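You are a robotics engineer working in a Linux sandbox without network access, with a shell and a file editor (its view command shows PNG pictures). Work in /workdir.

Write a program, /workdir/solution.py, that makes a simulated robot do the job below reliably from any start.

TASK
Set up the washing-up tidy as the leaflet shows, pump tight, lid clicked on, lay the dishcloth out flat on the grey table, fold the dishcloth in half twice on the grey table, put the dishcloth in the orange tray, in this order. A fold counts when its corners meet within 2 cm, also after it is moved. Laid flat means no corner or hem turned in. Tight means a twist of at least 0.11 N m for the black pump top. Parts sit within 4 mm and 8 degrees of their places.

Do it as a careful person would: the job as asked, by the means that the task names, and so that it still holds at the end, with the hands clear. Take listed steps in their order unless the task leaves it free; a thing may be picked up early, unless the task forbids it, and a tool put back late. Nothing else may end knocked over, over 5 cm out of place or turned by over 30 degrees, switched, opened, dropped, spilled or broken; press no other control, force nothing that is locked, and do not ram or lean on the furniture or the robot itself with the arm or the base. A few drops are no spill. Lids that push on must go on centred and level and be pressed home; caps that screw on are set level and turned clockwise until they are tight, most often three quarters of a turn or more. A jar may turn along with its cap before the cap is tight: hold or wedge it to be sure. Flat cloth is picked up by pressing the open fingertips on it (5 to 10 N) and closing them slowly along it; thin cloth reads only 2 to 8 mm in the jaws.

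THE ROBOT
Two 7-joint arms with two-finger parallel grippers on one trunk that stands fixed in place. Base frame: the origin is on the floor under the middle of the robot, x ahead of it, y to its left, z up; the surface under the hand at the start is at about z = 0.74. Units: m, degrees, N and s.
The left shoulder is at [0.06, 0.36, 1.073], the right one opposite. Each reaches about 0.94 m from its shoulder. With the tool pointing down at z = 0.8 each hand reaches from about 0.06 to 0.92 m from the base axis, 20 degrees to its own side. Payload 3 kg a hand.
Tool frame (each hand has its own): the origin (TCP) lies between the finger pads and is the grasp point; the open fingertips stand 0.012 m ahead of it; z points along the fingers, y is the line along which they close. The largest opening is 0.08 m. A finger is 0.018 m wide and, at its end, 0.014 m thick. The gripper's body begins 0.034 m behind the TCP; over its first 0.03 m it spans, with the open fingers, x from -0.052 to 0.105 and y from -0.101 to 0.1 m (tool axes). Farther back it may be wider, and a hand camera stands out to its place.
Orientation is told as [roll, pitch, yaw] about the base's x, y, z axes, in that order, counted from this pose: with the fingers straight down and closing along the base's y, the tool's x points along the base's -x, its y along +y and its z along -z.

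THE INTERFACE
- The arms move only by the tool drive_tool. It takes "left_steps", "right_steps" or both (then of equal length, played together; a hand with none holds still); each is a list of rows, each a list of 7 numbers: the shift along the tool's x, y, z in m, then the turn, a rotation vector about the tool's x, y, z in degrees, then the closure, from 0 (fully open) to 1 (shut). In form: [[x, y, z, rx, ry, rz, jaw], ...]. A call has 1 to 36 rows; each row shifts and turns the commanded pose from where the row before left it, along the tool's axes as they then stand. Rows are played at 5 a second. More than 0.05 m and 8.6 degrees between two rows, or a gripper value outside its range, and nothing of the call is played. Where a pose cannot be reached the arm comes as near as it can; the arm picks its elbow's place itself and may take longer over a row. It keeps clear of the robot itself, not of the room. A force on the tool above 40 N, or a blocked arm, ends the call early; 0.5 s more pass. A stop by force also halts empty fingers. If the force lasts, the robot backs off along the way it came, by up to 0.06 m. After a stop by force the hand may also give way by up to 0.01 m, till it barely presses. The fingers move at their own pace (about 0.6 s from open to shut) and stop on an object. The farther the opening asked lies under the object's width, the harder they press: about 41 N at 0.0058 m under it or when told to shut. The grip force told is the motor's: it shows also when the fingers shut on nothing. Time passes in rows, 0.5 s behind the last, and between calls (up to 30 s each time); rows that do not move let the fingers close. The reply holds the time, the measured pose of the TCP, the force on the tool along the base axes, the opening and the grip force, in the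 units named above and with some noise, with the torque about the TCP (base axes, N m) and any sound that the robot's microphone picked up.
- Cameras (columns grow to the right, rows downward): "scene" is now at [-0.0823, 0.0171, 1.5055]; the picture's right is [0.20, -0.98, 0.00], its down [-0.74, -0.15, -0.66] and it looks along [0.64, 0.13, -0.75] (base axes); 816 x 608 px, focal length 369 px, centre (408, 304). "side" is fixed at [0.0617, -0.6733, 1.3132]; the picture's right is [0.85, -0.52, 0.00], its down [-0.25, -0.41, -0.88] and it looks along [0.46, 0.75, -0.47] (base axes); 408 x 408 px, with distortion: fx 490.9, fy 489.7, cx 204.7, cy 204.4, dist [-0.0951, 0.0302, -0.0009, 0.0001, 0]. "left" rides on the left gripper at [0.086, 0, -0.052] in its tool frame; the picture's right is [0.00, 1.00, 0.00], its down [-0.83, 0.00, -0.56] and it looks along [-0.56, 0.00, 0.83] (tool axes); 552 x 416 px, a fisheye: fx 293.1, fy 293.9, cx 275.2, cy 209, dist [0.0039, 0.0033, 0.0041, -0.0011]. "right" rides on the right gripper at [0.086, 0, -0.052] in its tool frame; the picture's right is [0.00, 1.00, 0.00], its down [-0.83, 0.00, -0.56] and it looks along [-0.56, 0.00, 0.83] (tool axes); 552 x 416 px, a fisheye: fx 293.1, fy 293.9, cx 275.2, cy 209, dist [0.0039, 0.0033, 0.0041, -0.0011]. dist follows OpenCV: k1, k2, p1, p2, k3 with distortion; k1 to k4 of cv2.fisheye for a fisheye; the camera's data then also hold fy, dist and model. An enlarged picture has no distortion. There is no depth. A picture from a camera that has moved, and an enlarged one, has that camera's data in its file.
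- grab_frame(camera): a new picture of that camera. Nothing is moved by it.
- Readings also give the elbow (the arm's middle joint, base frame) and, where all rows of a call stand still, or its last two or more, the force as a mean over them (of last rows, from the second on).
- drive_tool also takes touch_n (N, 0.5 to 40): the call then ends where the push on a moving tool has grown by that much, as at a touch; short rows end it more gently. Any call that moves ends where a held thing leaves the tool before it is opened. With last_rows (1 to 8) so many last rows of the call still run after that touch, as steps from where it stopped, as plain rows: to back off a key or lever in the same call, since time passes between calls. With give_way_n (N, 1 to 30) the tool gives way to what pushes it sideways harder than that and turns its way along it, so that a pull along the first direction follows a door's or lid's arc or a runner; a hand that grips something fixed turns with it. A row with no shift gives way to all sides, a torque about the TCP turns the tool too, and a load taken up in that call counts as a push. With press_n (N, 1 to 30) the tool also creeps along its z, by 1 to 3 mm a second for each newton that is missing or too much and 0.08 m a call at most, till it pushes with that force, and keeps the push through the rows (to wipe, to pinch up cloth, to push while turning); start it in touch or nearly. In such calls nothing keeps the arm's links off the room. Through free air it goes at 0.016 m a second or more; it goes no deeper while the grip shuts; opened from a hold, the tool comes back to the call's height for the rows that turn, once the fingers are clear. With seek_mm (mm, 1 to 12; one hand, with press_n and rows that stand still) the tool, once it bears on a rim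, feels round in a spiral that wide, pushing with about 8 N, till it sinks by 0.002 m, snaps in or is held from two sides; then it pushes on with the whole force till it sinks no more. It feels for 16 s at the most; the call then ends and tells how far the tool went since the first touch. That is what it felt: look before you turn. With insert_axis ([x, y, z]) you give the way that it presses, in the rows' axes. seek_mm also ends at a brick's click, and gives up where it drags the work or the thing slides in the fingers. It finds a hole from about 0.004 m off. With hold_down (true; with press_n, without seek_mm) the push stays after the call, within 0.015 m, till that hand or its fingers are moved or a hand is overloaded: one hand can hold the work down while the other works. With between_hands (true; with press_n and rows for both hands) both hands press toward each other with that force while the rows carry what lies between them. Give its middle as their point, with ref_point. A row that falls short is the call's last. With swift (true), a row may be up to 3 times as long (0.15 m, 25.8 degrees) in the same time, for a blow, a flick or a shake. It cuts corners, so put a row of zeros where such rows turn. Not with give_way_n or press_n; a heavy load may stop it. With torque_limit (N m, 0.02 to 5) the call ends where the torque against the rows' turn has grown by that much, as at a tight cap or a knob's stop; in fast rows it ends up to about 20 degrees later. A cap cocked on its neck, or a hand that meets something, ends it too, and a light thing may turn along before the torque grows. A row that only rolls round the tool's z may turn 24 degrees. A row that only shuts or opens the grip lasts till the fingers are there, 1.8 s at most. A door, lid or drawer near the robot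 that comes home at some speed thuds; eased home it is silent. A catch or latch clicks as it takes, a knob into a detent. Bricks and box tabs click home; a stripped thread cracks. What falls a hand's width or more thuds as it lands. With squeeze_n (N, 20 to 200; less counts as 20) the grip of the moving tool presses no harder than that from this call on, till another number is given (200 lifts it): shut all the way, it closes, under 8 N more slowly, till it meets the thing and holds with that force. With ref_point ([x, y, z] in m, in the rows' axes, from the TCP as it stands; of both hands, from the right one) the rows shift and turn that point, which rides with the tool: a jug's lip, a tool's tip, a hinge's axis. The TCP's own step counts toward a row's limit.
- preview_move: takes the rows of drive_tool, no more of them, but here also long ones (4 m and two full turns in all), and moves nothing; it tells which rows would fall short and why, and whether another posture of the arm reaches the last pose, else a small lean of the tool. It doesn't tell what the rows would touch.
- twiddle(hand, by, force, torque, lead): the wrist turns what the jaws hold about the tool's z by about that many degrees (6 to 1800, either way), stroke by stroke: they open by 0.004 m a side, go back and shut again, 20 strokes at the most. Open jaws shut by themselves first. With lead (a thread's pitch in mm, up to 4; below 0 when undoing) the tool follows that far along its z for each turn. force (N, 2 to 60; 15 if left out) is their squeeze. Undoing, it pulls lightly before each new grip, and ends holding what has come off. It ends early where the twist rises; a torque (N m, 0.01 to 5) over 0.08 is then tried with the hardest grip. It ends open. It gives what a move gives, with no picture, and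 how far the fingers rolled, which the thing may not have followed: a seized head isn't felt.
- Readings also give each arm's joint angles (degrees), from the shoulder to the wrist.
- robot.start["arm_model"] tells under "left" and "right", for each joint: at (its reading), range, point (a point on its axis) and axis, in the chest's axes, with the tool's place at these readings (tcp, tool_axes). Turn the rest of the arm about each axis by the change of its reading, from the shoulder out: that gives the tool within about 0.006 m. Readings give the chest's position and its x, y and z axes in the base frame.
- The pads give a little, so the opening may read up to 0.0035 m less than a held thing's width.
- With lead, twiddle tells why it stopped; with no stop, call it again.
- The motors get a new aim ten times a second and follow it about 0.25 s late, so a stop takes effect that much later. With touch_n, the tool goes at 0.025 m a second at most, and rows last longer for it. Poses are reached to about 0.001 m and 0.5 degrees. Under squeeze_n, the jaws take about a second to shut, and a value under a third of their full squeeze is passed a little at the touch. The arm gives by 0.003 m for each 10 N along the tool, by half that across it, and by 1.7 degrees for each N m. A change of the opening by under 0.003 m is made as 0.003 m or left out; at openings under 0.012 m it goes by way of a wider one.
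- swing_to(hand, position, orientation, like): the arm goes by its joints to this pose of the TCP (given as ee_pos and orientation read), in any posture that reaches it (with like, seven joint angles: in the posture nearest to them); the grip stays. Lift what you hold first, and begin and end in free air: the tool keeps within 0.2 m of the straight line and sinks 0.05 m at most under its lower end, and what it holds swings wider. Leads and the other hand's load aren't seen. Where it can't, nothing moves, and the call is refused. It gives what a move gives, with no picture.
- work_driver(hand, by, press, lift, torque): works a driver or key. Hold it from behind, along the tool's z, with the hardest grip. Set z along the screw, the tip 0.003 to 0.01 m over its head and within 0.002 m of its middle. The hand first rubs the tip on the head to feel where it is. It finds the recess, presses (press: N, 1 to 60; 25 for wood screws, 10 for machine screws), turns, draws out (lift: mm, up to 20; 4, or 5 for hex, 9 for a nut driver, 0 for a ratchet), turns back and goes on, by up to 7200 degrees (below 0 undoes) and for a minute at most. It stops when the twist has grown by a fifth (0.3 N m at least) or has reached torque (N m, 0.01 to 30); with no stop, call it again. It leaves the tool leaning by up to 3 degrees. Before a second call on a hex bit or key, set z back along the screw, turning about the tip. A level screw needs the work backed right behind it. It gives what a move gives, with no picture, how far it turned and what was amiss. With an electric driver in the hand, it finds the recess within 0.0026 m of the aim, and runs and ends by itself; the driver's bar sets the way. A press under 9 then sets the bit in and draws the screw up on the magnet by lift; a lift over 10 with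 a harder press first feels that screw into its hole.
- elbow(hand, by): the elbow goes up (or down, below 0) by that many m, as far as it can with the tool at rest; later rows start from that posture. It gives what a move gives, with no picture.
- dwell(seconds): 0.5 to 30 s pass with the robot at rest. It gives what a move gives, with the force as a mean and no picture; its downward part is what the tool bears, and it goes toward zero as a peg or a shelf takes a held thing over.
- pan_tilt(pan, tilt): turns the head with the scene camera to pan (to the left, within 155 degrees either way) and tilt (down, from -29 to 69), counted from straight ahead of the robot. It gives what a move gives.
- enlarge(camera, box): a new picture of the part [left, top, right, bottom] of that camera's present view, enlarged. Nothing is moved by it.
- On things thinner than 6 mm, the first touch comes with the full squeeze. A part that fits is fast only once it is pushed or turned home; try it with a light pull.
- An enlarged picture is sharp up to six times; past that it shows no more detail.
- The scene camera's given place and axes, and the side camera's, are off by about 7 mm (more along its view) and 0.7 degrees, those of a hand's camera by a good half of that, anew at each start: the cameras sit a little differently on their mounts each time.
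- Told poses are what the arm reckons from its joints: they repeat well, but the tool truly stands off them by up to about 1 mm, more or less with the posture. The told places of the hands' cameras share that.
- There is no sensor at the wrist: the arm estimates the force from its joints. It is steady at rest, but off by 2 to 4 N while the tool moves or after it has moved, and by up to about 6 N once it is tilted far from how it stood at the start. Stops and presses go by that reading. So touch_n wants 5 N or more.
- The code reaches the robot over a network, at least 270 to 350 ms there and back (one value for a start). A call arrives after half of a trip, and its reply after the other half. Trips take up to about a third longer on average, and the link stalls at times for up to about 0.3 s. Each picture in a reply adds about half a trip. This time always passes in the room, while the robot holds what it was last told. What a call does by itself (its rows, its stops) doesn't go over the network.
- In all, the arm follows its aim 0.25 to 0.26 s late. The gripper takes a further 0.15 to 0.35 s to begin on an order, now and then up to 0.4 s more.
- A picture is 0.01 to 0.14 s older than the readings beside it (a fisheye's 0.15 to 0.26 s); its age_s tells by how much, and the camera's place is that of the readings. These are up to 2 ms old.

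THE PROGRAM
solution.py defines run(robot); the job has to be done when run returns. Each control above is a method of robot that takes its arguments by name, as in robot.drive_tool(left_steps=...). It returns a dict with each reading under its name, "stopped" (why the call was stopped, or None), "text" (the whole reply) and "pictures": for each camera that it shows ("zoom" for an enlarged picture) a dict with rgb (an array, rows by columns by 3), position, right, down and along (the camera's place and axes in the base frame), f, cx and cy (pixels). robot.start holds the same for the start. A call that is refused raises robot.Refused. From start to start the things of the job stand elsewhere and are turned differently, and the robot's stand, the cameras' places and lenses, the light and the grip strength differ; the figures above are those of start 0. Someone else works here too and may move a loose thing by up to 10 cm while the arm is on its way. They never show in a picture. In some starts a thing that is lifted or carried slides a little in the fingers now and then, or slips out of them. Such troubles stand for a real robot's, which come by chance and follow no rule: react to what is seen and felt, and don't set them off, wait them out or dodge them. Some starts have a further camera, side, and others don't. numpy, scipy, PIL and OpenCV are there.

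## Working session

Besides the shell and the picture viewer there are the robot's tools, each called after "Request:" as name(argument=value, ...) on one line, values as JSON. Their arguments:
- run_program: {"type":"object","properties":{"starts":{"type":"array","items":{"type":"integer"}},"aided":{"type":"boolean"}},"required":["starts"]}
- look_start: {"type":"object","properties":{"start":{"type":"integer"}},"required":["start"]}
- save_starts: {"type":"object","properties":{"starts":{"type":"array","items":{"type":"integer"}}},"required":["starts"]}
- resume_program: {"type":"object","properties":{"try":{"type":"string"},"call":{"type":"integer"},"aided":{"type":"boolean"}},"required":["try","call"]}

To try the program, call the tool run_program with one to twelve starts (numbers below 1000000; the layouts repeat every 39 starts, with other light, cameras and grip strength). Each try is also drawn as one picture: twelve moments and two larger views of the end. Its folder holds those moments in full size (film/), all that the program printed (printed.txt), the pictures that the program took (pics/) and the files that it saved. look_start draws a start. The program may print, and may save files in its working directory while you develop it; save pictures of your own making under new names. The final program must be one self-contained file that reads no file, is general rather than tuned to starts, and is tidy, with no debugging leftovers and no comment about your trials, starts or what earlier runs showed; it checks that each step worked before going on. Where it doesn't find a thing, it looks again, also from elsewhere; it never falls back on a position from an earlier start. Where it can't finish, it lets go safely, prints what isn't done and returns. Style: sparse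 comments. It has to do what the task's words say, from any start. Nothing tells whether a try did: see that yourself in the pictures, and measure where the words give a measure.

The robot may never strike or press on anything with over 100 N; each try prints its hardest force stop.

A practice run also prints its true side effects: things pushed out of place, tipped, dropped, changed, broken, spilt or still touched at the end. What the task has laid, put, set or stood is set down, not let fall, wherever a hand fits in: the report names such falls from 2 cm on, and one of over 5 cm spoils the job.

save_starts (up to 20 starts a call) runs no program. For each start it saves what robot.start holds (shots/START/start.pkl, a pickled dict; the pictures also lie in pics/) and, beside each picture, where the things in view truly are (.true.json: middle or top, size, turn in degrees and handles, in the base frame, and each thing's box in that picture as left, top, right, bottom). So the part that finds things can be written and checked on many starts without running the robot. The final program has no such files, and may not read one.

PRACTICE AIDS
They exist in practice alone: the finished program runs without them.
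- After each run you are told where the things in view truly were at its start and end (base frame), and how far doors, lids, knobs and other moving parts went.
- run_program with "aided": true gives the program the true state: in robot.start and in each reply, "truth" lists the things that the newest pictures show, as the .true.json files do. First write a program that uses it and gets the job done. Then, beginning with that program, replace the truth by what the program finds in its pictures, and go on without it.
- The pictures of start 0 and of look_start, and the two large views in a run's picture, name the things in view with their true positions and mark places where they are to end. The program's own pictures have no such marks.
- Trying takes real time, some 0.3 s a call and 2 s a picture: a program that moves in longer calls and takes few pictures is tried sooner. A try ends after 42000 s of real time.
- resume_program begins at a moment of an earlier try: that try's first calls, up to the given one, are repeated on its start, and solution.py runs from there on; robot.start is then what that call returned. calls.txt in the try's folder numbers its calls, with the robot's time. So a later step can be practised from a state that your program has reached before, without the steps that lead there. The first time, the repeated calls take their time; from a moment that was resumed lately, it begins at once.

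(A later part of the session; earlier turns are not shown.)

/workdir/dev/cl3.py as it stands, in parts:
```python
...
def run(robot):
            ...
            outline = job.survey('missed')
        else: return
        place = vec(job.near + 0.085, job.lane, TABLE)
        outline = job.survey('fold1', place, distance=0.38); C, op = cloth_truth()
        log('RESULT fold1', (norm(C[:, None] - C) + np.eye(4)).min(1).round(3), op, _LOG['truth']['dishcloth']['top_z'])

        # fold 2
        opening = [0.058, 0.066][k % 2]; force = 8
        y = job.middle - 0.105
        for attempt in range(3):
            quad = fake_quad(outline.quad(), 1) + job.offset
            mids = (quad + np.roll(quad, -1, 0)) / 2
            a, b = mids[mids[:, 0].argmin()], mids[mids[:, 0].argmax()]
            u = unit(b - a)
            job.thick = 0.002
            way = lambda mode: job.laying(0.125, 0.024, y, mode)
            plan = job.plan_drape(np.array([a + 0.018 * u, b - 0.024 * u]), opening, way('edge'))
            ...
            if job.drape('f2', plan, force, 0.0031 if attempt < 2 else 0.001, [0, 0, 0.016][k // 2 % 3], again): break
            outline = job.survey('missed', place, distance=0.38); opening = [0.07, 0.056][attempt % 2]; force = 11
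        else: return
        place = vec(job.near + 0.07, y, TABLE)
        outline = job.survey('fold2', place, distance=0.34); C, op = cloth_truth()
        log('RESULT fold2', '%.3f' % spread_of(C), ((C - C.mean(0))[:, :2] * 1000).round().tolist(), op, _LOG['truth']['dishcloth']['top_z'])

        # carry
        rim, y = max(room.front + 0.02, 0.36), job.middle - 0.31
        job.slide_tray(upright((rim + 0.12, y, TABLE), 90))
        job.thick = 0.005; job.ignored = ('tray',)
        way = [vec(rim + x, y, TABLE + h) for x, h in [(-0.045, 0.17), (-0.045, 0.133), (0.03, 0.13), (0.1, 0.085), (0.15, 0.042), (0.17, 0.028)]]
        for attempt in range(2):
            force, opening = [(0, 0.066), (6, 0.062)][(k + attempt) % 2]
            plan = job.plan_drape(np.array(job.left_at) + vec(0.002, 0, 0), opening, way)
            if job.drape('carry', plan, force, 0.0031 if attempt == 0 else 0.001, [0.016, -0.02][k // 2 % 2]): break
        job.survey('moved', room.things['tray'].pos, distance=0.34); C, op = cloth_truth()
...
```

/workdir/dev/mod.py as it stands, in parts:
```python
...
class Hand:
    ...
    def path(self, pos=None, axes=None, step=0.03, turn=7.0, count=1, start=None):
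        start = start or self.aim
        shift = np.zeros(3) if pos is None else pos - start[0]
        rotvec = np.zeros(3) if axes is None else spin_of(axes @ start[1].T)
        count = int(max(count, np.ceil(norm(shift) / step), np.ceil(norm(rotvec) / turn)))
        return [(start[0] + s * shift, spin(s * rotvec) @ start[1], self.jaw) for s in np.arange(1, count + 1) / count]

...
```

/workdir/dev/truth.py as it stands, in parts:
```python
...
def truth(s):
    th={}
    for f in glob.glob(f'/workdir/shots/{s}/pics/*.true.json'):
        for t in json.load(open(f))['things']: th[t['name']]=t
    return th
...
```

```bash
cd /workdir; cat src/b_room.py src/c_view.py src/e_sheet.py dev/aided.py dev/devhead.py dev/build.py dev/fake.py dev/t1.py dev/data.py
```

```text
# ---------------------------------------------------------------- the things

# Round parts as stacked cylinders (radius, from, to) on their own z axis; the pump's spout lies along its x.
ROUND = {
    'bottle': [(0.025, 0, 0.076), (0.02, 0.076, 0.082), (0.013, 0.082, 0.098)],
    'dish': [(0.028, 0, 0.028)],
    'brush': [(0.0235, 0, 0.03), (0.016, 0.03, 0.064)],
    'tin': [(0.022, 0, 0.075)],
    'lid': [(0.0225, 0, 0.017)],
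    'pump': [(0.003, 0, 0.05), (0.017, 0.05, 0.0675), (0.01, 0.0675, 0.09)]}
BOXES = {'base': (0.216, 0.08, 0.022), 'block': (0.048, 0.048, 0.056), 'tray': (0.19, 0.24, 0.022)}
WELLS = {'bottle': (-0.07, 0.026), 'dish': (0.0, 0.029), 'tin': (0.07, 0.023)}
WELL_FLOOR = 0.006
COLLAR = 0.059


def upright(pos, yaw=0.0):
    return Pose(np.array(pos, float), spin(yaw * UP))


def on(pose, local):
    return pose.pos + np.asarray(local, float) @ pose.axes.T


def solids_of(name, pose):
    if name in BOXES:
        return [box(on(pose, UP * BOXES[name][2] / 2), BOXES[name], pose.axes)]
    if name == 'leaflet':
        return [box(on(pose, (0.096, 0, 0.1325)), (0.012, 0.43, 0.335), pose.axes @ spin([0, 36, 0]))]
    solids = [cylinder(pose.pos, pose.axes[:, 2], *part) for part in ROUND[name]]
    if name == 'pump':
        solids.append(box(on(pose, (0.02, 0, 0.0833)), (0.028, 0.007, 0.007), pose.axes))
    return solids


def spheres_of(name, pose):
    rims = [(r * np.cos(a), r * np.sin(a), z) for r, *ends in ROUND[name] for z in ends for a in np.arange(8) * np.pi / 4]
    return balls(on(pose, rims), 0.002)


class Room:
    """What is known of where things are."""

    def __init__(self):
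        self.things = {}
        self.wall = None
        self.front = None
        self.cloth = np.zeros((0, 4))

    def solids(self, *without):
        solids = [half_space(TABLE * UP, UP), half_space(vec(0, self.wall, 0), vec(0, -1, 0)),
                  half_space(vec(self.front + 0.705, 0, 0), vec(-1, 0, 0)),
                  box(vec(self.front + 0.4, self.wall - 1.4, 0.5), (0.9, 1.0, 0.86)),
                  cylinder(vec(-0.1, 0, 0), UP, 0.13, 0, 1.7)]
        if len(self.cloth) and 'cloth' not in without:
            solids.append(cluster(self.cloth))
        return solids + [s for name, pose in self.things.items() if name not in without for s in solids_of(name, pose)]

    def seat(self, name):
        if name in WELLS:
            return on(self.things['base'], (WELLS[name][0], 0, WELL_FLOOR))
        holder, height = {'pump': ('bottle', 0.036), 'brush': ('dish', 0.004), 'lid': ('tin', 0.069)}[name]
        return self.things[holder].pos + height * UP
# ---------------------------------------------------------------- pictures

LENS_AT = vec(0.086, 0, -0.052)
CLEAR_SIGHT = unit(vec(-0.375, 0, 0.927))  # middle of what a hand camera sees past the fingers


class View:
    """A picture and its camera; `mount` corrects the camera's place and turn in the frame `holder`."""

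    def __init__(self, picture, holder=np.eye(3), mount=np.zeros(6)):
        self.rgb = np.asarray(picture['rgb'], np.float32)
        self.told = Pose(vec(picture['position']), Rotation.from_matrix(np.c_[picture['right'], picture['down'], picture['along']]).as_matrix())
        self.focal = vec(picture['f'], picture.get('fy', picture['f']))
        self.centre = vec(picture['cx'], picture['cy'])
        self.fisheye = np.r_[1, picture['dist']][::-1] if picture.get('model') == 'fisheye' else None
        self.holder = holder
        self.correct(mount)

    def correct(self, mount):
        self.pos = self.told.pos + self.holder @ mount[:3]
        self.axes = spin(self.holder @ mount[3:]) @ self.told.axes

    def project(self, points):
        d = (points - self.pos) @ self.axes
        if self.fisheye is None:
            return self.centre + self.focal * d[..., :2] / np.maximum(d[..., 2:], 1e-6)
        off = np.maximum(norm(d[..., :2]), 1e-9)
        angle = np.arctan2(off, d[..., 2])
        return self.centre + self.focal * d[..., :2] * (angle * np.polyval(self.fisheye, angle ** 2) / off)[..., None]

    def rays(self, pixels):
        flat = (pixels - self.centre) / self.focal
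        depth = np.ones(flat.shape[:-1])
        if self.fisheye is not None:
            angle = off = np.maximum(norm(flat), 1e-9)
            for _ in range(4):
                angle = off / np.polyval(self.fisheye, angle ** 2)
            depth = off / np.tan(angle)
        return unit(np.concatenate([flat, depth[..., None]], -1)) @ self.axes.T

    def on_plane(self, pixels, z):
        rays = self.rays(pixels)
        return self.pos + rays * ((z - self.pos[2]) / rays[..., 2])[..., None]

    def sample(self, points, image=None):
        pixels = self.project(points).astype(np.float32)
        return cv2.remap(self.rgb if image is None else image, pixels[..., 0], pixels[..., 1], cv2.INTER_LINEAR)


def ground_grid(centre, half, step, yaw=0.0):
    """Points of a level square, rows running against its x and columns against its y."""
    line = -np.arange(-half, half + step / 2, step)
    return centre + line[:, None, None] * heading(yaw) + line[None, :, None] * heading(yaw + 90)


def viewpoints(target, distance, leans=(0, 10, 20), yaws=np.arange(-180, 180, 15.0)):
    options = []
    for lean in leans:
        for yaw in yaws:
            axes = tool_axes(yaw, 22 - lean)
            options.append((target - axes @ (distance * CLEAR_SIGHT + LENS_AT), axes, abs(lean - leans[0]) / 10, None))
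    return options
# ---------------------------------------------------------------- seeing the cloth

# The cloth's own frame has x along a short hem and y along a long one; corners are numbered anticlockwise.
CLOTH = vec(0.275, 0.33)
CORNERS = np.array([(0, 0), (1, 0), (1, 1), (0, 1)]) * CLOTH
Tip = namedtuple('Tip', 'pos inward fill')
Corner = namedtuple('Corner', 'pos inward number face misfit')


def disc(radius):
    return cv2.getStructuringElement(cv2.MORPH_ELLIPSE, (2 * radius + 1,) * 2)


def soft(depth):
    return np.clip(depth / 0.003 + 0.5, 0, 1)


def plaid(points):
    """Greenness of the cloth at points of its own frame: 1 in the checks, 0 beside it."""
    inside = soft(CLOTH / 2 - np.abs(points - CLOTH / 2)).prod(-1)
    check = soft(np.abs(wrap(points - (0.002, 0.0313), vec(0.0346, 0.0341))) - 0.0037).prod(-1)
    return (inside * (0.26 + 0.74 * check)).astype(np.float32)


def corner_patch(number, face, line):
    a, b = np.meshgrid(line, line, indexing='ij')[::face]
    return plaid(CORNERS[number] + a[..., None] * heading(90 * number)[:2] + b[..., None] * heading(90 * number + 90)[:2])


class Outline:
    """The cloth as seen from above, in a level picture of 1 mm pixels."""
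    STEP = 0.001

    def __init__(self, view, centre, half=0.3):
        self.grid = ground_grid(at_height(centre, TABLE + 0.003), half, self.STEP)
        self.image = view.sample(self.grid)
        red, green, blue = np.log(cv2.GaussianBlur(self.image, (0, 0), 0.9) + 6).transpose(2, 0, 1)
        tint, warmth = green - (red + blue) / 2, green - red
        grey = (np.abs(tint - 0.015) < 0.05) & (np.abs(warmth) < 0.25) & (green > 3.5)
        tint, warmth = tint - np.median(tint[grey]), warmth - np.median(warmth[grey])
        checks = cv2.morphologyEx(((tint > 0.17) & (warmth > 0.15)).astype(np.uint8), cv2.MORPH_OPEN, disc(1))
        if checks.sum() < 2000:
            raise Trouble('the dishcloth is not in view')
        mask = cv2.dilate(checks, disc(10)) & (tint > 0.05) & (warmth > 0.03)
        mask = cv2.morphologyEx(cv2.morphologyEx(mask, cv2.MORPH_CLOSE, disc(4)), cv2.MORPH_OPEN, disc(2))
        contour = max(cv2.findContours(mask, cv2.RETR_EXTERNAL, cv2.CHAIN_APPROX_NONE)[0], key=cv2.contourArea)
        self.mask = cv2.drawContours(np.zeros_like(mask), [contour], 0, 1, -1)
        self.green = np.clip(tint / np.percentile(tint[checks > 0], 50), 0, 1) * cv2.dilate(self.mask, disc(3))
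        self.green = self.green.astype(np.float32)
        self.index = contour[:, 0, 1], contour[:, 0, 0]
        self.edge = self.grid[self.index]
        self.area = self.mask.sum() * self.STEP ** 2
        self.centre = self.grid[self.mask > 0].mean(0)

    def at(self, points, image=None):
        pixels = ((self.grid[0, 0] - points) / self.STEP).astype(np.float32)
        return cv2.remap(self.green if image is None else image, pixels[..., 1], pixels[..., 0], cv2.INTER_LINEAR)

    def tips(self):
        kernel = disc(20).astype(np.float32)
        fill = cv2.filter2D(self.mask.astype(np.float32), -1, kernel / kernel.sum())[self.index]
        tips = []
        for i in np.flatnonzero((fill <= ndimage.minimum_filter1d(fill, 31, mode='wrap')) & (fill < 0.44)):
            near = (self.mask > 0) & (norm(self.grid - self.edge[i]) < 0.025)
            if all(norm(self.edge[i] - tip.pos) > 0.015 for tip in tips):
                tips.append(Tip(self.edge[i], bearing(self.grid[near].mean(0) - self.edge[i]), fill[i]))
        return tips

    def corner(self, tip):
        """The corner of the pattern that looks most like this tip."""
        line, search = np.arange(-10, 53) * self.STEP, np.arange(-20, 59) * self.STEP
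        weight = (1 / (1 + (np.hypot(*np.meshgrid(line, line)) / 0.05) ** 4)).astype(np.float32)
        kinds = [(number, face, corner_patch(number, face, line)) for number in range(4) for face in (1, -1)]
        found = []
        for inward in tip.inward + np.arange(-24, 25, 3):
            a, b = heading(inward - 45), heading(inward + 45)
            seen = self.at(tip.pos + search[:, None, None] * a + search[None, :, None] * b)
            for number, face, patch in kinds:
                misfit, _, (j, i), _ = cv2.minMaxLoc(cv2.matchTemplate(seen, patch, cv2.TM_SQDIFF, mask=weight))
                pos = tip.pos + (search[i] - line[0]) * a + (search[j] - line[0]) * b
                found.append(Corner(pos, inward, number, face, np.sqrt(max(misfit, 0) / (weight ** 2).sum()) + 0.015 * (face < 0)))
        self.found = found  #DEV
        return min(found, key=lambda c: c.misfit)

    def quad(self):
        """Corners where straight lines fitted to the four sides meet."""
        rect = cv2.boxPoints(cv2.minAreaRect((self.edge[:, :2] * 1000).astype(np.float32))) / 1000
        lines = []
        for a, b in zip(rect, np.roll(rect, -1, 0)):
            along = unit(b - a)
            out = vec(along[1], -along[0])
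            s, d = (self.edge[:, :2] - a) @ along / norm(b - a), (self.edge[:, :2] - a) @ out
            side = (s > 0.15) & (s < 0.85) & (np.abs(d) < 0.04)
            slope, offset = np.polyfit(s[side], d[side], 1) if side.sum() > 20 else (0, 0)
            lines.append((a + offset * out, b - a + slope * out))
        return np.array([vec(p + u * np.linalg.solve(np.c_[u, -v], q - p)[0], TABLE) for (p, u), (q, v) in zip(lines, lines[1:] + lines[:1])])


class Sheet:
    """The whole pattern laid over the picture, bent a little to fit."""

    def __init__(self, outline):
        self.outline = outline
        self.points = np.stack(np.meshgrid(*(np.arange(-0.016, side + 0.016, 0.002) for side in CLOTH), indexing='ij'), -1)
        self.pattern = plaid(self.points)
        smooth = cv2.GaussianBlur(outline.green, (0, 0), 1.5)
        slope = np.gradient(smooth, axis=0) + 1j * np.gradient(smooth, axis=1)
        weave = np.degrees(np.angle((slope ** 4).sum())) / 4
        found = []
        for yaw, face in lattice(weave + np.arange(0, 360, 90), [1, -1]):
            grid = ground_grid(outline.centre, 0.26, 0.002, yaw + 180)[:, ::int(face)]
            misfit, _, (j, i), _ = cv2.minMaxLoc(cv2.matchTemplate(outline.at(grid, smooth), self.pattern, cv2.TM_SQDIFF))
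            terms = np.zeros((10, 2))
            terms[1:3] = np.array([heading(yaw)[:2], heading(yaw + 90 * face)[:2]]) * 0.15
            terms[0] = grid[i, j, :2] + (CLOTH / 2 - self.points[0, 0]) @ terms[1:3] / 0.15
            found.append((misfit, terms))
        self.misfit, self.terms = min((self.bend(terms, smooth) for _, terms in sorted(found, key=lambda f: f[0])[:4]), key=lambda f: f[0])
        self.seen = outline.at(self.place(self.points))

    @staticmethod
    def powers(points):
        x, y = np.moveaxis((points - CLOTH / 2) / 0.15, -1, 0)
        return np.stack([x ** (n - k) * y ** k for n in range(4) for k in range(n + 1)], -1)

    def place(self, points, terms=None):
        flat = self.powers(np.asarray(points)) @ (self.terms if terms is None else terms)
        return np.concatenate([flat, np.full(flat.shape[:-1] + (1,), TABLE)], -1)

    def bend(self, terms, smooth):
        powers = self.powers(self.points).reshape(-1, 10)
        stiffness = np.diag(np.repeat([0, 1e5, 1e5, 3e5, 3e5, 3e5, 6e5, 6e5, 6e5, 6e5], 2))
        slopes = [-g / self.outline.STEP for g in np.gradient(smooth)]
        start, wanted = terms, cv2.GaussianBlur(self.pattern, (0, 0), 0.7)
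        for _ in range(12):
            world = self.place(self.points, terms)
            error = (self.outline.at(world, smooth) - wanted).ravel()
            slope = np.stack([self.outline.at(world, g).ravel() for g in slopes], -1)
            rows = (powers[:, :, None] * slope[:, None, :]).reshape(-1, 20)
            weighted = rows.T / (1 + (error / 0.25) ** 2)
            terms = terms - np.linalg.solve(weighted @ rows + stiffness, weighted @ error + stiffness @ (terms - start).ravel()).reshape(10, 2)
        return np.sqrt(np.mean(error ** 2)), terms

    def missing(self):
        """Area of each corner's check that is not where it should be."""
        gone = (self.pattern > 0.9) & (self.seen < 0.4)
        return np.array([(gone & (norm(self.points - corner) < 0.04)).sum() * 4e-6 for corner in CORNERS])
NAMES = {'tidy base': 'base', 'brown soap bottle': 'bottle', 'black pump top': 'pump', 'pump block': 'block', 'brush dish': 'dish',
         'round pot brush': 'brush', 'steel tin': 'tin', 'wooden tin lid': 'lid', 'orange tray': 'tray', 'tidy leaflet': 'leaflet'}


def project(p, X):
    d = np.asarray(X, float) - p['position']; x = d @ p['right']; y = d @ p['down']; z = d @ p['along']
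    if p.get('model') == 'fisheye':
        r = np.hypot(x, y) + 1e-12; t = np.arctan2(r, z); k = p['dist']; t2 = t * t
        s = t * (1 + t2 * (k[0] + t2 * (k[1] + t2 * (k[2] + t2 * k[3])))) / r
    else: s = 1 / np.maximum(z, 1e-6)
    return np.stack([p['cx'] + p['f'] * x * s, p['cy'] + p.get('fy', p['f']) * y * s], -1)


class TrueEyes:
    def __init__(self, body, room):
        self.body, self.room = body, room
        self.side = None
        self.take(body.robot.start, body.robot.start['pictures'].get('left') if body.robot.start.get('pictures') else None)

    def look(self, camera='left'):
        r = self.body.call('grab_frame', camera=camera)
        self.take(r, r['pictures'][camera] if camera == 'left' else None)
        return r['pictures'][camera]

    def take(self, reply, pic):
        room = self.room
        for t in reply.get('truth', []):
            _LOG['truth'][t['name']] = t
            if t['name'] == 'grey table':
                room.wall, room.front = t['top'][1] + 0.459, t['top'][0] - 0.3525
                room.things.setdefault('leaflet', upright((t['top'][0] + 0.096, t['top'][1] + 0.17, TABLE)))
            if t['name'] == 'dishcloth':
                c = np.array(t['centre']); room.cloth = balls([vec(c[:2] + d, t['top_z'] - 0.06) for d in lattice([-0.03, 0.03], [-0.03, 0.03])], 0.06)
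            n = NAMES.get(t['name'])
            if n is None: continue
            c = np.array(t['centre'])
            if n == 'leaflet':
                room.things[n] = upright(at_height(c, TABLE) - 0.0965 * heading(t['yaw'] + 90), t['yaw'] + 90)
            elif n == 'pump':
                if t['tilt'] < 20:
                    s = heading(t['yaw'] - 90)
                    room.things[n] = upright(c - 0.0085 * s - 0.045 * UP, t['yaw'] - 90)
                else:
                    el = np.radians(90 - t['tilt'])
                    a = heading(t['yaw'] - 90) * np.cos(el) + UP * np.sin(el)
                    best = []
                    for sg in (1, -1):
                        s = sg * heading(t['yaw']) * np.cos(np.radians(24)) - UP * np.sin(np.radians(24))
                        s = unit(s - a * (s @ a))
                        P = Pose(c - 0.0085 * s - 0.045 * a, np.c_[s, np.cross(a, s), a])
                        v = 0
                        if pic is not None:
                            uv = project(pic, on(P, [(0.02, 0, 0.0833), (0.028, 0, 0.0833), (0, 0, 0.085), (0, 0, 0.06), (-0.012, 0, 0.06), (0.012, 0, 0.06)])).astype(int)
                            im = pic['rgb']; v = im[np.clip(uv[:, 1], 0, im.shape[0] - 1), np.clip(uv[:, 0], 0, im.shape[1] - 1)].mean()
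                            v -= im[np.clip(project(pic, on(P, [(0, 0, 0.01), (0, 0, 0.025)])).astype(int)[:, 1], 0, im.shape[0] - 1), np.clip(project(pic, on(P, [(0, 0, 0.01), (0, 0, 0.025)])).astype(int)[:, 0], 0, im.shape[1] - 1)].mean() * 0.5
                        best.append((v, sg, P))
                    if pic is not None or n not in room.things:
                        room.things[n] = min(best, key=lambda b: b[0])[2]
            else:
                room.things[n] = upright(c - t['size'][2] / 2 * UP, t['yaw'])


def show(*names):
    for k, t in _LOG['truth'].items():
        if NAMES.get(k) in names: log('   TRUE', NAMES[k], t['centre'], 'yaw', t['yaw'], 'tilt', t['tilt'], t['foot_top_z'], {a: b for a, b in t.items() if a not in ('name', 'centre', 'size', 'yaw', 'tilt', 'foot_top_z', 'box')} or '')
import os, sys, time, pickle
_LOG = {'f': None, 't0': time.time(), 'n': 0, 'truth': {}, 'rec': []}
def log(*a):
    if _LOG['f'] is None:
        _LOG['f'] = open('log.txt', 'w', buffering=1) if 'runs' in os.getcwd() else sys.stdout
        np.set_printoptions(precision=4, suppress=True, linewidth=220)
    print(*a, file=_LOG['f'])
def start_no():
    return int(os.getcwd().split('start')[-1].split('_')[0])
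def trace(body, control, arguments, reply):
    _LOG['n'] += 1
    for t in reply.get('truth', []) or []:
        _LOG['truth'][t['name']] = t
    opts = {k: (np.round(v, 3).tolist() if isinstance(v, (list, float)) else v) for k, v in arguments.items() if not k.endswith('_steps') and k not in ('like', 'position', 'orientation', 'hand', 'insert_axis')}
    hands = [h for h in (body.left, body.right) if h.name + '_steps' in arguments or arguments.get('hand') == h.name]
    n = [len(v) for k, v in arguments.items() if k.endswith('_steps')][:1]
    known = ('stopped', 'text', 't', 'chest position', 'chest axes', 'head pan, tilt', 'pictures', 'truth', 'taken')
    extra = {k: v for k, v in reply.items() if k not in known and not k.startswith(('left', 'right', 'stopped'))}
    s = ' '.join('%s%s o%s F%s T%s g%.4f' % (h.name[0].upper(), h.pos.tolist(), reply[h.name + '_orientation'], h.force.tolist(), np.round(h.torque, 2).tolist(), h.gap) for h in hands if h.name + '_ee_pos' in reply)
    extra.update({k[-10:]: v for k, v in reply.items() if k.endswith('mean force') and any(k.startswith(h.name) for h in hands) and 'press_n' in arguments})
    log('  #%d t%.1f %s%s %s %s %s %s' % (_LOG['n'], reply.get('t', -1), control[:5], n or '', opts or '', s.replace(', ', ','), 'STOP:' + reply['stopped'].split('; the comm')[0].replace('stopped in ', '').replace('the force on the tool changed by as much as was asked', 'touch') if reply.get('stopped') else '', extra or ''))
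    _LOG['rec'].append((control, arguments, {k: v for k, v in reply.items() if k != 'pictures'}))
    if 'runs' in os.getcwd():
        with open('rec.pkl', 'ab') as f: pickle.dump(_LOG['rec'][-1], f)
def resumed(robot):
    """Fills in what a resumed start lacks; tells whether this is a resumed run."""
    if 'arm_model' in robot.start and robot.start.get('t', 0) == 0: return False
    s = pickle.load(open('/workdir/shots/0/start.pkl', 'rb'))
    log('resumed with', [k for k in robot.start if not k.startswith(('left', 'right'))])
    robot.start.setdefault('arm_model', s['arm_model'])
    return True
"""build.py [final] parts...: concatenates src parts into solution.py (or dev/mod.py with 'mod')."""
import sys,re
args=sys.argv[1:]
final='final' in args; mod='mod' in args
parts=[a for a in args if a not in('final','mod')]
out=[]
for i,p in enumerate(parts):
    s=open('/workdir/'+p).read().strip('\n')
    if final:
        s=re.sub(r'(?ms)^ *#DEV\{.*?#DEV\}\n?','',s)
        s='\n'.join(l for l in s.split('\n') if '#DEV' not in l).replace(' as e:',':')
    out.append(s)
    if i==0 and not final: out.append(open('/workdir/dev/devhead.py').read())
open('/workdir/dev/mod.py' if mod else '/workdir/solution.py','w').write('\n\n\n'.join(out)+'\n')
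"""Kinematic stand-in for the robot: only for catching coding errors and timing plans."""
import sys; sys.path.insert(0,'/workdir/dev')
import numpy as np, mod
from mod import *
from truth import truth, start
class Fake:
    class Refused(Exception): pass
    def __init__(s,n):
        s.start=dict(start(n)); s.T=truth(n); s.start['truth']=list(s.T.values()); s.b=Body(s); s.t=0; s.first=True
        s.q={h.name:h.q for h in (s.b.left,s.b.right)}; s.gap={'left':0.08,'right':0.08}
    def reply(s):
        r={'t':s.t,'stopped':None,'text':'','pictures':s.start['pictures']}
        for h in (s.b.left,s.b.right):
            p,a=h.chain.pose(s.q[h.name]); n=h.name
            r.update({n+'_ee_pos':p.round(4).tolist(),n+'_orientation':Rotation.from_matrix(a*[-1,1,-1]).as_euler('xyz',degrees=True).round(1).tolist(),n+'_ft_force':[0,0,0],n+'_ft_torque':[0,0,0],n+'_joint angles':s.q[n].round(1).tolist(),n+'_finger_gap':s.gap[n],n+'_grasp_force':0})
        return r
    def swing_to(s,hand,position,orientation,like): s.q[hand]=np.array(like); s.t+=2; return s.reply()
    def drive_tool(s,left_steps=None,right_steps=None,**kw):
        for h,rows in ((s.b.left,left_steps),(s.b.right,right_steps)):
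            if not rows: continue
            p,a=h.chain.pose(s.q[h.name])
            for r in rows:
                assert norm(np.array(r[:3]))<0.0501 and (norm(np.array(r[3:6]))<8.6 or abs(r[5])<24.01),r
                p=p+a@r[:3]; a=a@spin(r[3:6]); s.q[h.name]=h.chain.approach(s.q[h.name],p,a,3); s.gap[h.name]=0.08*(1-r[6])
        s.t+=0.8+0.2*len(left_steps or right_steps); return s.reply()
    def __getattr__(s,n): return lambda **kw: s.reply()
import sys; sys.path.insert(0,'/workdir/dev')
from fake import *
import time,pic,data,glob
flatpic=pic.load(glob.glob('/workdir/runs/015_start14/pics/073*zoom.png')[0]); flatC=None
for n in map(int,sys.argv[1:]):
    print('=====',n)
    mod.start_no=lambda:n
    if n not in mod.STARTS: mod.STARTS.append(n)
    f=Fake(n); f.start['pictures']['zoom']=f.start['pictures']['scene']
    orig=f.drive_tool; st={'n':0}
    def dt(**kw):
        if kw.get('touch_n')==5 and len(kw['left_steps'])>14: kw={k:v[:5] for k,v in kw.items() if 'steps' in k}; stop='touch'
        else: stop=None
        if kw.get('swift'): return f.reply()
        r=orig(**kw); r['stopped']=stop
        for h in('left','right'):
            if r[h+'_finger_gap']<0.001: r[h+'_finger_gap']=0.004
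            if r[h+'_ee_pos'][2]<0.756: r[h+'_ft_force']=[0,0,12 if r[h+'_finger_gap']>0.01 else 8]
        return r
    f.drive_tool=dt
    t=f.T['grey table']['top']; x=max(t[0]-0.3525+0.025,0.34); y=t[1]-0.16
    def rect(c,a,b,d): return np.array([vec(c,TABLE+.001)+i*a/2*heading(d)+j*b/2*heading(d+90) for i,j in((-1,1),(-1,-1),(1,-1),(1,1))])
    flat=rect((x+.165,y),.33,.275,0)
    def state():
        c=f.T['dishcloth']
        if st['n']<3: return np.array(c['own_corners']),0.3
        C=flat.copy()
        if st['n']==3: C[3]+=(-.02,-.02,0); return C,0.9
        if st['n']==4: C[1,2]+=.01; return C,0.98
        return C,0.99
    def ct(say=None):
        if say and say.startswith('pass'): st['n']+=1
        return state()
    class Paint:
        def sample(s,G):
            C=flat; P=np.stack([(G-C[0])@unit(C[1]-C[0]),(G-C[0])@unit(C[3]-C[0])],-1); g=plaid(P)[...,None]
            return ((1-g)*np.array([130,130,130])+g*np.array([55,100,70])).astype(np.float32)
    O=mod.Outline
    class Out(O):
        def __init__(s,v,c): O.__init__(s,v if st['n']<3 else Paint(),c)
    mod.Outline=Out
    mod.cloth_truth=ct; mod.fake_quad=lambda q,s: rect((x+.085,y),.164,.276,0)
    t0=time.time(); mod.run(f); print('cpu %.1f'%(time.time()-t0),'sim %.0f'%f.t); mod.Outline=O
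"""Pictures of earlier tries with their truth and the hand's pose."""
import glob,pickle,sys,numpy as np
sys.path.insert(0,'/workdir/dev')
import pic
def recs(d):
    f=open(d+'/rec.pkl','rb');R=[]
    while 1:
        try:R.append(pickle.load(f))
        except EOFError: return R
def shots(d):
    """(path, control, arguments, truth by name, last readings)"""
    P=[p for p in sorted(glob.glob(d+'/pics/*.png')) if '/000_' not in p]; out=[]; last={}; T={}
    for c,a,r in recs(d):
        last.update({k:v for k,v in r.items() if k.startswith(('left','right'))})
        if c in('enlarge','grab_frame'):
            T={**T,**{t['name']:t for t in r.get('truth',[])}}
            out.append((P[len(out)],c,a,T,dict(last)))
    return out
```

```bash
cd /workdir; cat dev/truth.py; cat > dev/v/l3.py <<'E'
import sys; sys.path.insert(0,'/workdir/dev')
from truth import truth
import numpy as np
for n in range(20):
    T=truth(n); t=T['grey table']['top']; f=t[0]-0.3525
    s='%2d front %.3f y %.2f '%(n,f,t[1])
    for k in('tidy base','pump block','orange tray','dishcloth','tidy leaflet'):
        if k in T:
            c=T[k]['centre']; s+=' | %s (%.2f %.2f) %4.0f'%(k[-5:],c[0]-f,c[1]-t[1],T[k].get('yaw',0))
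    print(s)
E
python3 dev/v/l3.py
```

```text
import json,glob,pickle,numpy as np
def truth(s):
    th={}
    for f in glob.glob(f'/workdir/shots/{s}/pics/*.true.json'):
        for t in json.load(open(f))['things']: th[t['name']]=t
    return th
def start(s): return pickle.load(open(f'/workdir/shots/{s}/start.pkl','rb'))
 0 front 0.396 y 0.14  |  base (0.34 0.26)   91 | block (0.19 0.28)  -72 |  tray (0.16 -0.32)  -96 | cloth (0.26 -0.07)    0
 1 front 0.296 y 0.09  |  base (0.34 0.24)  -78 | block (0.21 0.27) -121 |  tray (0.28 -0.25) -101 | cloth (0.25 -0.05)    0
 2 front 0.296 y 0.09  |  base (0.37 0.25)  -96 | block (0.24 0.28)  -77 |  tray (0.33 -0.27) -104 | cloth (0.27 -0.05)    0 | aflet (0.58 0.20)  -86
 3 front 0.296 y 0.09  |  base (0.30 0.35)   -4 | block (0.22 0.26)  -91 |  tray (0.21 -0.26)  -80 | cloth (0.24 -0.07)    0 | aflet (0.54 0.15)  -90
 4 front 0.396 y 0.19  |  base (0.36 0.26)  121 | block (0.23 0.27)  -72 |  tray (0.18 -0.24)  -97 | cloth (0.27 -0.07)    0
 5 front 0.345 y 0.14  |  base (0.35 0.19)   71 | block (0.21 0.22) -121 |  tray (0.30 -0.27)  -72 | cloth (0.31 -0.08)    0
 6 front 0.345 y 0.09  |  base (0.37 0.20)   89 | block (0.18 0.27) -111 |  tray (0.21 -0.26)  -82 | cloth (0.25 -0.06)    0
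 7 front 0.345 y 0.14  |  base (0.35 0.22)  -75 | block (0.16 0.27) -107 |  tray (0.24 -0.27)  -70 | cloth (0.29 -0.07)    0
 8 front 0.245 y 0.14  |  base (0.34 0.22)  -89 | block (0.24 0.29)  -70 |  tray (0.19 -0.31)  -92 | cloth (0.26 -0.04)    0
 9 front 0.396 y 0.09  |  base (0.40 0.27)  101 | block (0.21 0.31)  -68 |  tray (0.26 -0.32)  -87 | cloth (0.28 -0.10)    0
10 front 0.296 y 0.14  |  base (0.38 0.27)  -90 | block (0.28 0.20)  -66 |  tray (0.27 -0.28)  -90 | cloth (0.27 -0.02)    0
11 front 0.296 y 0.09  |  base (0.31 0.28)  -91 | block (0.23 0.18)  -87 |  tray (0.22 -0.32)  -94 | cloth (0.26 -0.05)    0
12 front 0.446 y 0.09  |  base (0.41 0.23) -102 | block (0.12 0.15) -108 |  tray (0.21 -0.30)  -94 | cloth (0.29 -0.07)    0
13 front 0.345 y 0.14  |  base (0.37 0.25)  -85 | block (0.26 0.28)  -76 |  tray (0.25 -0.28) -113 | cloth (0.22 -0.09)    0
14 front 0.396 y 0.09  |  base (0.37 0.20)  -75 | block (0.24 0.19)  -68 |  tray (0.15 -0.28)  -81 | cloth (0.25 -0.09)    0
15 front 0.296 y 0.09  |  base (0.36 0.33)   93 | block (0.24 0.28)  -72 |  tray (0.26 -0.27)  -90 | cloth (0.29 -0.10)    0
16 front 0.396 y 0.14  |  base (0.35 0.21)  -70 | block (0.20 0.27)  -84 |  tray (0.30 -0.33)  -95 | cloth (0.24 -0.07)    0
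17 front 0.296 y 0.09  |  base (0.38 0.31)  104 | block (0.26 0.27)  -89 |  tray (0.25 -0.26)  -94 | cloth (0.28 -0.06)    0
18 front 0.296 y 0.09  |  base (0.35 0.20)  -93 | block (0.24 0.17)  -97 |  tray (0.29 -0.26)  -80 | cloth (0.27 0.01)    0
19 front 0.396 y 0.14  |  base (0.35 0.20) -110 | block (0.24 0.26)  -87 |  tray (0.20 -0.27)  -67 | cloth (0.29 -0.08)    0
```

```bash
cd /workdir; sed -i 's/rim, y = max(room.front + 0.02, 0.36), job.middle - 0.31/rim, y = max(room.front + 0.02, 0.42), job.middle - 0.275/; s/y = job.middle - 0.105/y = job.middle - 0.08/' dev/cl3.py; python3 dev/build.py mod src/a_core.py src/b_room.py src/c_view.py dev/aided.py src/e_sheet.py dev/cl3.py; cd dev/v; (python3 ../t1.py 11 14 > o1.txt 2>&1 &  python3 ../t1.py 8 12 > o2.txt 2>&1; wait); cat o1.txt o2.txt | grep -E '=====|WARN|drape|TROUBLE|cpu|tray cost|Error|line'
```

```text
===== 11
   tray cost 3.4
   drape options [np.float64(7.4)]
   drape options [np.float64(9.2), np.float64(32.4)]
   tray cost 2.0
   drape options [np.float64(8.7)]
   WARN hands 0.008
   tray cost 2.4
cpu 28.4 sim 263
===== 14
   tray cost 2.7
   drape options [np.float64(3.7)]
   drape options [np.float64(7.1), np.float64(8.3)]
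   tray cost 3.4
   drape options [np.float64(8.3)]
   tray cost 2.2
cpu 29.3 sim 244
===== 8
   tray cost 4.2
   drape options [np.float64(7.8)]
   drape options [np.float64(33.7), np.float64(11.5)]
   WARN hands -0.000
   tray cost 1.6
   drape options [np.float64(8.5)]
   tray cost 1.6
cpu 27.7 sim 248
===== 12
   tray cost 1.3
   drape options [np.float64(3.0)]
   drape options [np.float64(6.8), np.float64(7.7)]
   WARN hands 0.001
   tray cost 3.4
   drape options [np.float64(7.7)]
   WARN hands 0.008
   tray cost 1.3
cpu 28.9 sim 250
```

```bash
cd /workdir; python3 dev/build.py src/a_core.py src/b_room.py src/c_view.py dev/aided.py src/e_sheet.py dev/cl3.py; tail -3 solution.py
```

```text
STARTS = [11, 15, 16, 14, 9, 0, 1, 2, 3, 10, 7, 8]
```

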